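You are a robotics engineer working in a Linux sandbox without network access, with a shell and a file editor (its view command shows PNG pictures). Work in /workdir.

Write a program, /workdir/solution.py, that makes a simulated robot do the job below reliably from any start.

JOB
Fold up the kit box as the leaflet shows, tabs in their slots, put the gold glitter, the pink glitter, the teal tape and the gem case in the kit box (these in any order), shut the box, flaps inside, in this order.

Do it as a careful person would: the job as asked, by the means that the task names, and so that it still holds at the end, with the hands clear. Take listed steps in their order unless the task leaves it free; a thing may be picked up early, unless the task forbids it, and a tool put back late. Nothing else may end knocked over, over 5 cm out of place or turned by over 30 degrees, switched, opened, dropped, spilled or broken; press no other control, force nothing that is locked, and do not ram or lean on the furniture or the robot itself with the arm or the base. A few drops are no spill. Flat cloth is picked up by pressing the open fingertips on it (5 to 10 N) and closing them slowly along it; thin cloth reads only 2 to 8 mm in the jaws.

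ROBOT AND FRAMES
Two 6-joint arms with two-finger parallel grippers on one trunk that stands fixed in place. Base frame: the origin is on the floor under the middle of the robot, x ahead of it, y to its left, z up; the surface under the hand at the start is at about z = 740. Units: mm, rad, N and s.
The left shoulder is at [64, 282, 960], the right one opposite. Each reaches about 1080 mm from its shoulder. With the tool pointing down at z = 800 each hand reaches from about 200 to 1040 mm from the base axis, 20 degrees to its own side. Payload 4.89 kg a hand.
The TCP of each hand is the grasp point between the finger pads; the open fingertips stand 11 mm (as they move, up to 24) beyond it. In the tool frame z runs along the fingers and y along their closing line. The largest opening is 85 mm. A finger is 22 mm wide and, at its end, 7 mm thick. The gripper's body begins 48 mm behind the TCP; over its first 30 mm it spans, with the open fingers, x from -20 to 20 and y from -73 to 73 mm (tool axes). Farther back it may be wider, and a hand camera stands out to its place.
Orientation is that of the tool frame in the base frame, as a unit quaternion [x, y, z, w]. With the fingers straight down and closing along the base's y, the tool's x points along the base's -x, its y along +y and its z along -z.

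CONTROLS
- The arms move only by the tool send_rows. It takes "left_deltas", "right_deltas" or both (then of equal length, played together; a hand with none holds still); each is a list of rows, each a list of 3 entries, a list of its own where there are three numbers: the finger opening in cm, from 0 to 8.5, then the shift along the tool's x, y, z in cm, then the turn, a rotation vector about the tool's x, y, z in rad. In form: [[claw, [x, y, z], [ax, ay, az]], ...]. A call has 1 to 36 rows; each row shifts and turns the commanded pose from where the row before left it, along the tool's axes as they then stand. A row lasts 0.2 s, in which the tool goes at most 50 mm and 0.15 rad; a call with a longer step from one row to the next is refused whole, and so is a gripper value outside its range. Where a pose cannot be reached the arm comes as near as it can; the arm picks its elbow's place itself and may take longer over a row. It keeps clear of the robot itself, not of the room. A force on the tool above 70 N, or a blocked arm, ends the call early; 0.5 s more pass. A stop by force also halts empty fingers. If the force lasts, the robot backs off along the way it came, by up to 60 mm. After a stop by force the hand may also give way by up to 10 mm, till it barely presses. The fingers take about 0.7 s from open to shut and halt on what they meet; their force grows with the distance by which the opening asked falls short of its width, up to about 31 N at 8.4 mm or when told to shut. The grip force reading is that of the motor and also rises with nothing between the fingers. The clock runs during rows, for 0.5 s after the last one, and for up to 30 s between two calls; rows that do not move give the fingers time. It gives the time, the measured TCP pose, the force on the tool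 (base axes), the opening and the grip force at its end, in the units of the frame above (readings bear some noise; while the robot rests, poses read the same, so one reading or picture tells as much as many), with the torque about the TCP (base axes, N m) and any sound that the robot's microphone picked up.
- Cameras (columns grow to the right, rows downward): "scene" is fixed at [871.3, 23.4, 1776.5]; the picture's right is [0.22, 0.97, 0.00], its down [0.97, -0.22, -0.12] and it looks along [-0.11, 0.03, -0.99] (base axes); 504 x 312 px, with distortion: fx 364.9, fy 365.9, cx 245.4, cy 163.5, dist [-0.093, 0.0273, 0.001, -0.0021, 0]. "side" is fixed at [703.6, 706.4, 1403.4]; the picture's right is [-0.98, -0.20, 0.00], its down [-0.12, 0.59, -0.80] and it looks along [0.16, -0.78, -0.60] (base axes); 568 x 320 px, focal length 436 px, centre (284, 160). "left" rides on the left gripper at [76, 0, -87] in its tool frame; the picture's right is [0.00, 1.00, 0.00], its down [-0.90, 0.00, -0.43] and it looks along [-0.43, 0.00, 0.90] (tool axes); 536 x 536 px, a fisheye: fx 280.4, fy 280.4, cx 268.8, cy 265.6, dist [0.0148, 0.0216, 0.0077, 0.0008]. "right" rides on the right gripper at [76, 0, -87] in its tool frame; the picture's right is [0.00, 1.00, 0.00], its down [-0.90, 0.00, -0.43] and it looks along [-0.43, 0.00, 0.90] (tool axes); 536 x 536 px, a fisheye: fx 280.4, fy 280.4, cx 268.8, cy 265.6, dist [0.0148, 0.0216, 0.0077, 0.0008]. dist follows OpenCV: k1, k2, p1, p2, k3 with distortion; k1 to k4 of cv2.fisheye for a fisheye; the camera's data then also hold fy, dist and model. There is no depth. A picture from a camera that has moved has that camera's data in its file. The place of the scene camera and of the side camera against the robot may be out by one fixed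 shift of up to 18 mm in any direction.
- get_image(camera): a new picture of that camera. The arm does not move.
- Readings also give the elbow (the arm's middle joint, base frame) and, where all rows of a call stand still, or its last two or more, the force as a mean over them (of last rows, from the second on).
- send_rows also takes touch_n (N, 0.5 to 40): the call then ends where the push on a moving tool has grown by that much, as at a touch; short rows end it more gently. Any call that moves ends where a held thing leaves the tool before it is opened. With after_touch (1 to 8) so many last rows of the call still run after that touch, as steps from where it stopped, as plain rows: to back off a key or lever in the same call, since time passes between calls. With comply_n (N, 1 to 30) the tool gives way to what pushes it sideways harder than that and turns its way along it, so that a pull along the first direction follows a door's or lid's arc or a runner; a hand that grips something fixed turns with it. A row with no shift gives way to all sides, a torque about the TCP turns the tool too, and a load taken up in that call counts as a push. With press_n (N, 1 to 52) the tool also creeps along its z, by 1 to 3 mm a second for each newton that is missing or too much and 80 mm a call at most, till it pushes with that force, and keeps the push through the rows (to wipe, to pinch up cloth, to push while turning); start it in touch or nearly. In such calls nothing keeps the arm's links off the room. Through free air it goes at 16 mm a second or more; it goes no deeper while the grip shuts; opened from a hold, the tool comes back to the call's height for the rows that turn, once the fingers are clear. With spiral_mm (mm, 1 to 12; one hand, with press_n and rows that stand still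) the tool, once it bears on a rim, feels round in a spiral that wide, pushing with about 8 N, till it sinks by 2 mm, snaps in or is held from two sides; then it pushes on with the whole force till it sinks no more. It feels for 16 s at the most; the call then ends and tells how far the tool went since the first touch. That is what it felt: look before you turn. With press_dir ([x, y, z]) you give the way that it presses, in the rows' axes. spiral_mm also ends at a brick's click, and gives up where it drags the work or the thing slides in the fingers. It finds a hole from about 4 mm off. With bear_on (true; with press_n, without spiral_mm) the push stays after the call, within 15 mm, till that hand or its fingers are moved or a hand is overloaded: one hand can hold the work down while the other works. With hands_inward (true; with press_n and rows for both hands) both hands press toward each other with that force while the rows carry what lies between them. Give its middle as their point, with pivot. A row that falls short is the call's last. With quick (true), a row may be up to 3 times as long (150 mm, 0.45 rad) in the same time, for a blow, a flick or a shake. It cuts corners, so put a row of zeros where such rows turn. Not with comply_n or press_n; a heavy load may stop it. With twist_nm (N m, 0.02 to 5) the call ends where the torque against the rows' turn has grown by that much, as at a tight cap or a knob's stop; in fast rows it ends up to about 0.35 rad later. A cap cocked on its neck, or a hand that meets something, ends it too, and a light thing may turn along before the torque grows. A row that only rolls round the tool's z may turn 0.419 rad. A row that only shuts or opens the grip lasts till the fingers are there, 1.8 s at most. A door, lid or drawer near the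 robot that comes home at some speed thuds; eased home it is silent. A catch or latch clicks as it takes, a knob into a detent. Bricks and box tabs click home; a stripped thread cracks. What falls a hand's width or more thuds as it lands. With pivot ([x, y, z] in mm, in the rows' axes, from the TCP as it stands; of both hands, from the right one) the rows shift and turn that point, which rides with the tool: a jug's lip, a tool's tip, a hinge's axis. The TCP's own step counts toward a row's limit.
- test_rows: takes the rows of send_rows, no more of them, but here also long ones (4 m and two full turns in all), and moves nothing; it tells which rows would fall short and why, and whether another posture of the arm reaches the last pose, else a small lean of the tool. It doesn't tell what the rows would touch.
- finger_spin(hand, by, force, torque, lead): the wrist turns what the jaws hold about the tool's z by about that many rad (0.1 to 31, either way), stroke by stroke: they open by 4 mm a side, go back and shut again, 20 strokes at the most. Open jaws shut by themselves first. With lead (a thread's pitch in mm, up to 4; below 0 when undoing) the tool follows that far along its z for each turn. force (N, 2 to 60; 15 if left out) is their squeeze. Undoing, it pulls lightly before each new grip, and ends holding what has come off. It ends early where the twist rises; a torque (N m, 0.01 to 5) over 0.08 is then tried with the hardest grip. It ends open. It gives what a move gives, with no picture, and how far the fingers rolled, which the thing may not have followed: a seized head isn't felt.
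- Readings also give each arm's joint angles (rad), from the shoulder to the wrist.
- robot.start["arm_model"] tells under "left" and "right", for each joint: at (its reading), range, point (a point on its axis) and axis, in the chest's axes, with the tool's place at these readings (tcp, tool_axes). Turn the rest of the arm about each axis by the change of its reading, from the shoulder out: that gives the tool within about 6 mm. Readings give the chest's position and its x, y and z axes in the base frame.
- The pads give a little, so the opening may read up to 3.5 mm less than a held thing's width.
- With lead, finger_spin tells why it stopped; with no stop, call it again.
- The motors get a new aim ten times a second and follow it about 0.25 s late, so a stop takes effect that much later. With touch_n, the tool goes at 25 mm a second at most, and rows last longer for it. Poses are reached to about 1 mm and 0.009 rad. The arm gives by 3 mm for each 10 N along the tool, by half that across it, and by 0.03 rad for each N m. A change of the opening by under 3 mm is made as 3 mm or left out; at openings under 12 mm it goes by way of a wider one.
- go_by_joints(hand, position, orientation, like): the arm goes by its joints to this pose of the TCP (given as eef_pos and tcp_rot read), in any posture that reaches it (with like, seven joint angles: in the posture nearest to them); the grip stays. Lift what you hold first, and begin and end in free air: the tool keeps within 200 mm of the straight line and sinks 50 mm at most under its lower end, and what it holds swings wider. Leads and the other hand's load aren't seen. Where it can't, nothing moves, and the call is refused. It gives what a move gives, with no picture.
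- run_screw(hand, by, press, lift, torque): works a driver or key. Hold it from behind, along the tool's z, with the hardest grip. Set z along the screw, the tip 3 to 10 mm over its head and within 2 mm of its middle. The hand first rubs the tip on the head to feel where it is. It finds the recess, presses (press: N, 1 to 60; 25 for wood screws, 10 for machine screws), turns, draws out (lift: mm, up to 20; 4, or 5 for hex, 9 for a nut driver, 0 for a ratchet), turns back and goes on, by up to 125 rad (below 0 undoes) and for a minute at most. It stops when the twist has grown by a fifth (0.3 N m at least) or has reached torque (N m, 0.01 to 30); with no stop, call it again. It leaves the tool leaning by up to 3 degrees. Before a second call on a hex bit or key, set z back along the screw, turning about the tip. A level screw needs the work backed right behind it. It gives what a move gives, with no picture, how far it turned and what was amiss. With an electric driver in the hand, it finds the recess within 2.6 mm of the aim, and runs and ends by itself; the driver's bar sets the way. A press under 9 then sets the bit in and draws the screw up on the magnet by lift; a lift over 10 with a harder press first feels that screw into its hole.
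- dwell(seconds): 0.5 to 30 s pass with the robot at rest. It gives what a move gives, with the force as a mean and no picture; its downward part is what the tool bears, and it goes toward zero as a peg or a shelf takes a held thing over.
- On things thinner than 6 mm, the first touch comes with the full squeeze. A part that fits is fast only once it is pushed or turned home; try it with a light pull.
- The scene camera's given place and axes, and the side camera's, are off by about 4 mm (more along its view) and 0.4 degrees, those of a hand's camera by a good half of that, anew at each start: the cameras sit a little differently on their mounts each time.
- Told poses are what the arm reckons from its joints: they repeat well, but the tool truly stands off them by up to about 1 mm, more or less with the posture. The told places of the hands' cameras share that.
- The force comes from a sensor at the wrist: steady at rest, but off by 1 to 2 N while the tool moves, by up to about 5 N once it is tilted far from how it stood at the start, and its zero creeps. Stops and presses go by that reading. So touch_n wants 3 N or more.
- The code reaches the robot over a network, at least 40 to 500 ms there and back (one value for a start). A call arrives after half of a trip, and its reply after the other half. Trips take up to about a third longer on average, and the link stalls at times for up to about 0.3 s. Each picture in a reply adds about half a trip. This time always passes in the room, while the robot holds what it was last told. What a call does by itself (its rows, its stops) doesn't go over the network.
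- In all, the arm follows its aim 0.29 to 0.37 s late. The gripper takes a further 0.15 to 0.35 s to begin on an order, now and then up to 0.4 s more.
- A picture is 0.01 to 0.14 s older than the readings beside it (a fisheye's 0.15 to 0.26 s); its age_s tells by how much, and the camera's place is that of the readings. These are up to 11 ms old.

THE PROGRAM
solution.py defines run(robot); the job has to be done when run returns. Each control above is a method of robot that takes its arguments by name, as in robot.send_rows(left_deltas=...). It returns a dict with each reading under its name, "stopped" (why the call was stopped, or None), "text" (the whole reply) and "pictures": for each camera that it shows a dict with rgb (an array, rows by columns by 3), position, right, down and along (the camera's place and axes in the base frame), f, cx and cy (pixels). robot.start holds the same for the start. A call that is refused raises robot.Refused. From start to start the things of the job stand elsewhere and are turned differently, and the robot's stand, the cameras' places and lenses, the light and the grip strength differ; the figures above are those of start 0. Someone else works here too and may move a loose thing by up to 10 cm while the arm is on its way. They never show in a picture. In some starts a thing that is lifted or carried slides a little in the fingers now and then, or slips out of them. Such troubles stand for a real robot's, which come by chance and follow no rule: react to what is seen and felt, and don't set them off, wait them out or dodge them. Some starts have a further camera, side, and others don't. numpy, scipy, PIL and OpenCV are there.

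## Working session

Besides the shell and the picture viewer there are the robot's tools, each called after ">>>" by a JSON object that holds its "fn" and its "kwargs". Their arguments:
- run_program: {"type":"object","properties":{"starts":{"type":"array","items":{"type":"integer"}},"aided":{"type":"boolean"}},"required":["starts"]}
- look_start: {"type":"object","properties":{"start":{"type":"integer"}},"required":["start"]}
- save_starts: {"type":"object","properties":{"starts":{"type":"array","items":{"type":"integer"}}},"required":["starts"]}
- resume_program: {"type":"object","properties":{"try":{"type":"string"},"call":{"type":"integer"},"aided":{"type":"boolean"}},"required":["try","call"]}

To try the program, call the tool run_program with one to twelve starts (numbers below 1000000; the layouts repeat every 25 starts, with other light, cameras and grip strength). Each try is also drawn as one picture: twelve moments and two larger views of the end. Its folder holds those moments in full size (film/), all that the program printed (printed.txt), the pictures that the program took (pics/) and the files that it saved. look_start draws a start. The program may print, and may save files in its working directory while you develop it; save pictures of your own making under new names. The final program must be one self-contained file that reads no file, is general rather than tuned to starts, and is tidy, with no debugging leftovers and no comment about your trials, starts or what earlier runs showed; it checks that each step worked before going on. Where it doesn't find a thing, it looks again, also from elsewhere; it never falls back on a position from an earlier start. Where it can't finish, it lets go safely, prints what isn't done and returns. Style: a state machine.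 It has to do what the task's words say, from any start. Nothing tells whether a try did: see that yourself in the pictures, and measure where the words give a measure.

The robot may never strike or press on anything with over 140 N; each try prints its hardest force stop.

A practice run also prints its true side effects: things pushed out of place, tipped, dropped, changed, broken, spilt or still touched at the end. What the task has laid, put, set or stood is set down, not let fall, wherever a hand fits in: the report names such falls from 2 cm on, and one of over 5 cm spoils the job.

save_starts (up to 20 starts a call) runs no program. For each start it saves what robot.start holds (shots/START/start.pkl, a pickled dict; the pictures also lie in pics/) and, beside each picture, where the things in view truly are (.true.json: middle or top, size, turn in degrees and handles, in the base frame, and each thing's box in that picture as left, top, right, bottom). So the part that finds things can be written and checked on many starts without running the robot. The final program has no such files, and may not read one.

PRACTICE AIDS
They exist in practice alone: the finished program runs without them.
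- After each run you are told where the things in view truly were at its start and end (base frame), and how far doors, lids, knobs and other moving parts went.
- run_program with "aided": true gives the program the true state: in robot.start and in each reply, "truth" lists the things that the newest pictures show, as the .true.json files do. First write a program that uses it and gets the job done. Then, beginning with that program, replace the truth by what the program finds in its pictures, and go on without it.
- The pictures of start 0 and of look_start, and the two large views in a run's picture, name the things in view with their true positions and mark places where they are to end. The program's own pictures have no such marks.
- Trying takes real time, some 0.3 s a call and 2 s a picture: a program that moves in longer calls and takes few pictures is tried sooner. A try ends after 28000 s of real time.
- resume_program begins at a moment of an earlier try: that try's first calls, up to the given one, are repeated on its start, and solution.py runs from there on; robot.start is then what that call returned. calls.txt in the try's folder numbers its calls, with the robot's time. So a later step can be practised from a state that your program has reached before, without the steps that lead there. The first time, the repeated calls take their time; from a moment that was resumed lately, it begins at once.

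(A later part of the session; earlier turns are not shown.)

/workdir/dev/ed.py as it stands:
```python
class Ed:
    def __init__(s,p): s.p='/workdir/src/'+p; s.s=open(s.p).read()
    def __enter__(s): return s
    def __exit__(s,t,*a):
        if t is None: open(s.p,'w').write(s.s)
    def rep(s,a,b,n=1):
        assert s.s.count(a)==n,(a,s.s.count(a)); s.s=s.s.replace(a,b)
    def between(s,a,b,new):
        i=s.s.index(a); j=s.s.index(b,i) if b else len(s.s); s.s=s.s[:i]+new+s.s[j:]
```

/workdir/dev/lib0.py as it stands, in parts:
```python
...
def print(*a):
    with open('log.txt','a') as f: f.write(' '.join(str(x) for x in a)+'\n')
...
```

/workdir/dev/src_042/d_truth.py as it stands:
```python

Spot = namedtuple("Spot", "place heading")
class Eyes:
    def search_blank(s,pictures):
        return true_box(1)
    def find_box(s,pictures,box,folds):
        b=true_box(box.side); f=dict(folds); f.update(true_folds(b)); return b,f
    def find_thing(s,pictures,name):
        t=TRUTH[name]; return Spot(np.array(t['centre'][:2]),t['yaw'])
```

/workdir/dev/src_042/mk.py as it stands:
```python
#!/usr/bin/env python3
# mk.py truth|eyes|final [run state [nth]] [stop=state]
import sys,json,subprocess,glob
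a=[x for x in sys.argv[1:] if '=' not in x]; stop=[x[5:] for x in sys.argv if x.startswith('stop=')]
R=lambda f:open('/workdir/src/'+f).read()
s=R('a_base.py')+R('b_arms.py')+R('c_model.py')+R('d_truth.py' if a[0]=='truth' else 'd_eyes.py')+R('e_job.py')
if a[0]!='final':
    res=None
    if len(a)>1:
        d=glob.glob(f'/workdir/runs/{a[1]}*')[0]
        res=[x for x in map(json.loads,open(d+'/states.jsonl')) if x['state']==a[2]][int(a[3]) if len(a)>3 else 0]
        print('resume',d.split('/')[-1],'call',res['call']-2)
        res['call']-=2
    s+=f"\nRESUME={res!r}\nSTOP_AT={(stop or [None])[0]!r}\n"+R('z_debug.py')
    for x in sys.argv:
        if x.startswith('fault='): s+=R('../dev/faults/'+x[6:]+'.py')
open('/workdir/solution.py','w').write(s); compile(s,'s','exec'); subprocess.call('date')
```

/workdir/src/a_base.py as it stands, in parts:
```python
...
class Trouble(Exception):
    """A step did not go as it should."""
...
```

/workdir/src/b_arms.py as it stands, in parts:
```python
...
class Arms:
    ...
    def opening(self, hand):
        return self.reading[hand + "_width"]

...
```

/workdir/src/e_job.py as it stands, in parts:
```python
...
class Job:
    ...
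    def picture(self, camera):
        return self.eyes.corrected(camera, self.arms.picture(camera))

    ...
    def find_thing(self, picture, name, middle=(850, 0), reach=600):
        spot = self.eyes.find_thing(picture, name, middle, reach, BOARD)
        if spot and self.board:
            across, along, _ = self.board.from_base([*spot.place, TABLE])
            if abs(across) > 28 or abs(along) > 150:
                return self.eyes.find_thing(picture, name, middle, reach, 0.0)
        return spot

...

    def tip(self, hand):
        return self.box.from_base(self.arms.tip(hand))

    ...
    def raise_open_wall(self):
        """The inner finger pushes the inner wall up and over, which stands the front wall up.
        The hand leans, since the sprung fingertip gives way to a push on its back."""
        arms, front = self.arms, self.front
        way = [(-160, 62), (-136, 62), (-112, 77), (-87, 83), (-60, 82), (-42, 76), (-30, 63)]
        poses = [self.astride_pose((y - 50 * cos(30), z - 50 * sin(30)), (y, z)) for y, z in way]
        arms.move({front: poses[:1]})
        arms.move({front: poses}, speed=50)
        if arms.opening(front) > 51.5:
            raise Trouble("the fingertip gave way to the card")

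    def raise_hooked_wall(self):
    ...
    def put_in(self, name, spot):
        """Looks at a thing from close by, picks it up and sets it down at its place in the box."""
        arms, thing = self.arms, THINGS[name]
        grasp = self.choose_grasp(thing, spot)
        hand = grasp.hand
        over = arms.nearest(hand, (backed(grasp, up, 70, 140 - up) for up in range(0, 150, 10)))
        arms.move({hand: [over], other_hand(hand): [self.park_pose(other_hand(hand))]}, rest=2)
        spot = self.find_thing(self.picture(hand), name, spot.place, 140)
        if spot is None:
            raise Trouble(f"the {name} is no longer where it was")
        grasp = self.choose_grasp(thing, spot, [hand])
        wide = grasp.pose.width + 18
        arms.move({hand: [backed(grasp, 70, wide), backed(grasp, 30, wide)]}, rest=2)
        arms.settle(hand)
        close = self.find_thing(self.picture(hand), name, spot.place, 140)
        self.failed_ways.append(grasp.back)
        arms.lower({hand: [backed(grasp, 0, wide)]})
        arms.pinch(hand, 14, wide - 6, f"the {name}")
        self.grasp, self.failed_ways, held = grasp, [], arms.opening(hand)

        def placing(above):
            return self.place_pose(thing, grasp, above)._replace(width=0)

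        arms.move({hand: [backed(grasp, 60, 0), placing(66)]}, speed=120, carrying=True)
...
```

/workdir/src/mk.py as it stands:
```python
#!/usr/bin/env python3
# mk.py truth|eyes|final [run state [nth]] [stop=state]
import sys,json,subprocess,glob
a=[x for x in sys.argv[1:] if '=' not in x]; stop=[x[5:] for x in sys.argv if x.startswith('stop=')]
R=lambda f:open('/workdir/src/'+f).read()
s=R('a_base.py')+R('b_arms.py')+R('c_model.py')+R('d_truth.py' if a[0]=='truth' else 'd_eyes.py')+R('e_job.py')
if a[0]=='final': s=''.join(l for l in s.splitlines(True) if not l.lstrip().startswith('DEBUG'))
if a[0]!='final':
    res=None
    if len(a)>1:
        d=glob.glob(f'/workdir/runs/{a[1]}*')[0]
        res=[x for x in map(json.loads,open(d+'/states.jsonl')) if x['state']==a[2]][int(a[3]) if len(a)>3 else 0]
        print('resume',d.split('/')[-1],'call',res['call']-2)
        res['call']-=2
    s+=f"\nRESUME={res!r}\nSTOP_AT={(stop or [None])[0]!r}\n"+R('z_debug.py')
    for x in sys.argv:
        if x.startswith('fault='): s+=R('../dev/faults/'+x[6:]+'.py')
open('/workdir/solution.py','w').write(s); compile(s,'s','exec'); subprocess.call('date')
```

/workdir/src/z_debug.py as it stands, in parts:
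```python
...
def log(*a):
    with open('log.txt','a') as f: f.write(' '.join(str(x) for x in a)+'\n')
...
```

>>> {"fn": "resume_program", "kwargs": {"try": "056_start59", "call": 235, "aided": true}}

```text
start 59: the program ran to its end; ended at 628 s after 34 calls; force stops 0; side effects: none; picture: runs/060_start59/film.png
truly, at the start (base frame, mm): kit box middle [733.0, -111.0, 741.0], turned -158.0 degrees; gold glitter middle [996.0, 92.0, 758.0], turned -93.0 degrees; kit box inside top [734.0, -112.0, 743.0], turned -158.0 degrees; pink glitter middle [988.0, -57.0, 758.0], turned -93.0 degrees; teal tape middle [992.0, 17.0, 757.0], turned -93.0 degrees; gem case middle [983.0, -137.0, 757.0], turned -93.0 degrees; kit box right back ear middle [665.0, -237.0, 741.0], turned to 0.0 degrees (shut 90.0, open 0.0); kit box inner wall middle [677.0, 26.0, 741.0], turned to -0.0 degrees (shut 90.0, open 0.0); kit box right side middle [630.0, -153.0, 741.0], turned to 0.0 degrees (shut 90.0, open 0.0); kit box right lid wing middle [709.0, -317.0, 741.0], turned to 0.0 degrees (shut 90.0, open 0.0); kit box wall top middle [688.0, 0.0, 741.0], turned to -0.0 degrees (shut 90.0, open 0.0); kit box right front ear middle [595.0, -68.0, 741.0], turned to -0.0 degrees (shut 90.0, open 0.0); kit box front wall middle [698.0, -26.0, 741.0], turned to -0.0 degrees (shut 90.0, open 0.0); kit box back wall middle [768.0, -196.0, 741.0], turned to -0.0 degrees (shut 90.0, open 0.0); kit box lid middle [801.0, -276.0, 741.0], turned to -0.0 degrees (shut 90.0, open 0.0); kit box left front ear middle [801.0, 17.0, 741.0], turned to -0.0 degrees (shut 90.0, open 0.0)
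truly, at the end (base frame, mm): kit box middle [747.0, 1.0, 742.0], turned 90.0 degrees; gold glitter middle [996.0, 92.0, 758.0], turned -93.0 degrees; kit box inside top [746.0, 1.0, 743.0], turned 90.0 degrees; pink glitter middle [988.0, -57.0, 758.0], turned -93.0 degrees; teal tape middle [992.0, 17.0, 757.0], turned -93.0 degrees; gem case middle [983.0, -137.0, 757.0], turned -93.0 degrees; kit box left lid wing middle [603.0, -80.0, 828.0], turned to 94.3 degrees (shut 90.0, open 0.0); kit box right lid wing middle [603.0, 82.0, 828.0], turned to 90.4 degrees (shut 90.0, open 0.0); kit box left side middle [748.0, -86.0, 767.0], turned to 89.8 degrees (shut 90.0, open 0.0); kit box right side middle [747.0, 87.0, 767.0], turned to 89.8 degrees (shut 90.0, open 0.0); kit box left back ear middle [684.0, -58.0, 767.0], turned to 89.4 degrees (shut 90.0, open 0.0); kit box right back ear middle [683.0, 59.0, 767.0], turned to 89.4 degrees (shut 90.0, open 0.0); kit box lid flap middle [549.0, 0.0, 870.0], turned to 60.2 degrees (shut 90.0, open 0.0); kit box lid middle [594.0, 0.0, 811.0], turned to -0.2 degrees (shut 90.0, open 0.0); kit box wall top middle [811.0, 1.0, 791.0], turned to 95.0 degrees (shut 90.0, open 0.0); kit box right front ear middle [810.0, 58.0, 767.0], turned to 89.6 degrees (shut 90.0, open 0.0)
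truly, parts that move: kit box right back ear turns from 90 (shut) to 0 (open) degrees: 0 at the start, -23.2 to 151.5 on the way, 89.4 at the end; kit box inner wall turns from 90 (shut) to 0 (open) degrees: -0 at the start, -0 to 124.3 on the way, 85.4 at the end; kit box right side turns from 90 (shut) to 0 (open) degrees: 0 at the start, 0 to 144.5 on the way, 89.8 at the end; kit box right lid wing turns from 90 (shut) to 0 (open) degrees: 0 at the start, 0 to 158 on the way, 90.4 at the end; kit box wall top turns from 90 (shut) to 0 (open) degrees: -0 at the start, -0 to 95.1 on the way, 95 at the end; kit box right front ear turns from 90 (shut) to 0 (open) degrees: -0 at the start, -23.3 to 146.5 on the way, 89.6 at the end; kit box front wall turns from 90 (shut) to 0 (open) degrees: -0 at the start, -0.2 to 90.6 on the way, 89.5 at the end; kit box back wall turns from 90 (shut) to 0 (open) degrees: -0 at the start, -1.6 to 42.2 on the way, 38.9 at the end
```

```bash
cd /workdir; sed -E 's/^([0-9]+) [^ ]*\//\1 /' runs/060_start59/log.txt | cut -c1-130 | sed -n '7,40p'
```

```text
242 carry:818 F(-66,-60,24.8)w9.6 |-68,3,0
243 raise_back_wall:1379 L(-82,191,64.0)f(1,-3,0)w29.9 |-1,1,0
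244 lower:204 L(-82,191,19.6)f(0,-3,0)w29.9 |-1,1,0
245 grip:211 L(-82,191,19.1)f(0,-3,0)w2.9 |-1,1,0 nW=90
246 raise_back_wall:1382 L(-82,125,114.1)f(-2,3,-1)w2.9 |-1,-0,0 t1 LID=3 BW=53
247 raise_back_wall:1383 F(0,-63,25.0)f(1,-3,-0)w9.6 L(-82,125,114.1)f(-2,3,-1)w2.9 |-1,-0,0 t1
248 raise_back_wall:1384 L(-82,172,70.1)w2.9 |-2,1,0 LID=-1 BW=26
249 grip:211 L(-82,172,70.6)w29.9 |-2,1,0 BW=22
250 rise:237 L(-82,173,149.9)w29.9 |-2,1,0 BW=-0
251 raise_back_wall:1387 L(-1,286,49.5)f(0,-3,1) |-2,1,0 BW=22
252 lower:204 L(-1,286,13.8)f(0,-3,1) |-2,1,0
253 raise_back_wall:1389 L(-1,67,158.2)f(1,-2,1) |-2,1,0 t1 LID=8 BW=88
254 raise_back_wall:1390 F(-0,-62,25.1)w9.6 L(-1,67,158.3)f(1,-2,1) |-2,1,0 t1
255 raise_back_wall:1391 L(-1,272,118.0)f(1,-3,0) |-2,1,0 BW=-0
256 raise_back_wall:1393 L(-90,445,214.7) |-2,1,0 BW=42
257 carry:818 F(63,106,24.9)w9.6 |-0,104,-90
258 grip:211 F(1,-63,26.1)w34.5 |-1,0,0
259 rise:237 F(1,-63,64.1)w34.5 |-1,0,0
260 release_front_wall:827 F(1,-60,63.0) |-1,0,0
261 lower:204 F(1,-60,57.8) |-1,0,0
262 press:225 F(2,-64,51.2)f(-4,2,38) |-1,-1,0 t4
263 release_front_wall:830 F(2,-64,51.0)f(-3,2,43) L(340,91,215.5) |-1,-1,0 t4 WT=95
264 rise:237 F(2,-61,54.6) |-1,-2,0 BW=39
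265 rise:237 F(1,-60,80.0) |-1,-2,0
266 rise:237 F(1,-62,215.6) |-1,-2,0
267 hover:738 F(-110,30,216.0) L(110,30,215.4) |-1,-2,0 LID=-0
LOOK d(1,1,0) m0.57 err(-0.8,0.0,-0.1) BW40/39 LID0/-0
== raise_back_wall after call 269 t=628
== pack after call 269 t=628
stopped as asked
== end 627.5
```

```bash
cd /workdir; python3 - <<'EOF'
import glob,re
for d in sorted(glob.glob('runs/056*')):
    L=open(d+'/log.txt').read().split('\n'); o=[]
    for i,l in enumerate(L):
        if 'put_in/lower' in l:
            t=[x for x in L[i-4:i] if x.startswith('THING')]
            o.append('/'.join(re.sub(r'THING | \(.*|, 8.0\)| ','',x) for x in t[-2:]))
    n=sum(1 for l in L if 'locate/park' in l)
    print(d[9:],n,*o)
EOF
grep -h THING runs/056*/log.txt | python3 -c "
import sys,re
for l in sys.stdin:
    m=re.search(r'\[(.*?), (.*?)\]',l)
    if m and max(abs(float(m.group(1))),abs(float(m.group(2))))>7: print(l.strip(),end=' | ')"
```

```text
start48 4 goldm0.93[1.4,-0.2]/goldm0.88[-1.5,0.0] pinkm0.92[2.5,-0.8]/pinkm0.88[0.2,-0.5] tealm0.98[2.1,-0.6]/tealm0.94[0.1,-0.0] gemm0.89[0.3,-1.9]/gemm0.87[-0.5,-1.1]
start51 2 goldm0.92[-3.1,-1.2]/goldm0.91[-5.3,-0.8] pinkm0.92[-2.3,-1.7]/pinkm0.88[-5.2,-1.6] tealm0.98[-2.7,-1.0]/tealm0.95[-4.2,-0.7] gemm0.93[0.9,0.1]/gemm0.88[-1.1,-0.0]
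start52 4 goldm0.93[-0.8,-0.4]/goldm0.93[-2.1,-0.3] pinkm0.92[-2.7,2.6]/pinkm0.96[-0.7,2.5] tealm0.98[0.1,-0.6]/tealm0.98[-0.1,-0.6] gemm0.96[-2.1,2.4]/gemm0.96[-1.0,2.5]
start55 3 goldm0.93[2.2,1.1]/goldm0.95[1.9,1.1] pinkm0.93[3.0,1.4]/pinkm0.96[4.3,1.2] pinkm0.95[2.4,0.5]/pinkm0.97[3.3,0.8] tealm0.98[1.3,0.9]/tealm0.97[2.9,1.0] gemm0.94[1.5,-2.5]/gemm0.90[0.2,-1.7]
start56 3 goldm0.93[0.4,-1.7]/goldm0.97[0.9,-1.1] pinkm0.92[-1.2,1.0]/pinkm0.90[-2.9,1.4] tealm0.97[-0.7,-1.6]/tealm0.93[2.5,-1.0] gemm0.93[-2.3,0.8]/gemm0.90[-3.0,1.3]
start59 4 goldm0.93[-2.3,1.3]/goldm0.94[-3.2,0.9] pinkm0.93[1.1,-3.2]/pinkm0.89[-0.8,-2.9] tealm0.99[-3.3,1.0]/tealm0.98[-3.5,0.8] gemm0.93[0.3,-3.3]/gemm0.89[-1.0,-2.7]
start60 4 goldm0.93[-0.8,-3.6]/goldm0.97[2.8,-3.4] pinkm0.92[-3.1,1.9]/pinkm0.94[-2.5,1.5] tealm0.98[-4.2,2.0]/tealm0.98[-3.1,1.6] gemm0.93[-3.7,1.3]/gemm0.94[-2.8,1.0]
start65 1
THING gold m0.60 [-9.2, 4.8] (0, 8.0) | THING teal m0.82 [-256.7, -535.3] (0, 0.0) | THING gold m0.65 [-13.6, -6.1] (0, 8.0) | THING teal m0.94 [3.6, 10.3] (0, 8.0) | THING gold m0.72 [-7.3, 2.9] (0, 8.0) | THING gem  m0.65 [-6.5, -9.6] (134, 8.0) | THING pink m0.61 [-9.4, -1.5] (0, 8.0) | THING teal m0.97 [6.9, -10.5] (0, 8.0) | THING gem  m0.91 [7.2, -16.0] (92, 8.0) | THING gem  m0.91 [6.0, -9.1] (94, 8.0) | THING gold m0.88 [-5.9, -10.8] (0, 8.0) | THING pink m0.74 [64.8, -216.1] (0, 8.0) | THING pink m0.90 [7.3, 3.6] (0, 8.0) | THING teal m0.74 [-10.5, 1.8] (0, 8.0) | THING gem  m0.84 [8.5, 7.4] (86, 8.0) | THING gold m0.67 [-8.6, -3.6] (0, 8.0) | 
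```

```bash
cd /workdir/src; python3 - <<'EOF'
exec(open('/workdir/dev/ed.py').read())
with Ed('e_job.py') as e:
    e.rep('''        if arms.opening(front) > 51.5:
            raise Trouble("the fingertip gave way to the card")
''','')
    e.rep('''        spot = self.find_thing(self.picture(hand), name, spot.place, 140)
        if spot is None:
            raise Trouble(f"the {name} is no longer where it was")
''','''        spot = self.find_again(hand, name, spot, 110)
''')
    e.rep('''        close = self.find_thing(self.picture(hand), name, spot.place, 140)
''','''        self.find_again(hand, name, spot, 7)
''')
    e.rep('''    def tip(self, hand):
        return self.box.from_base''','''    def find_again(self, hand, name, spot, within):
        """A thing's spot as the hand sees it from close by."""
        found = self.find_thing(self.picture(hand), name, spot.place, 140)
        if found is None or np.linalg.norm(found.place - spot.place) > within:
            raise Trouble(f"the {name} is no longer where it was")
        return found

    def tip(self, hand):
        return self.box.from_base''')
EOF
grep -n -A12 "def raise_open_wall" e_job.py; ./mk.py eyes; cp -r /workdir/src /workdir/dev/src_061
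```

```text
295:    def raise_open_wall(self):
296-        """The inner finger pushes the inner wall up and over, which stands the front wall up.
297-        The hand leans, since the sprung fingertip gives way to a push on its back."""
298-        arms, front = self.arms, self.front
299-        way = [(-160, 62), (-136, 62), (-112, 77), (-87, 83), (-60, 82), (-42, 76), (-30, 63)]
300-        poses = [self.astride_pose((y - 50 * cos(30), z - 50 * sin(30)), (y, z)) for y, z in way]
301-        arms.move({front: poses[:1]})
302-        arms.move({front: poses}, speed=50)
303-
304-    def raise_hooked_wall(self):
305-        """Where the inner wall is well bent already, the outer finger stands the front wall up
306-        and the other comes down on the inner wall."""
307-        arms, front = self.arms, self.front
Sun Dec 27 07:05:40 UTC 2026
```

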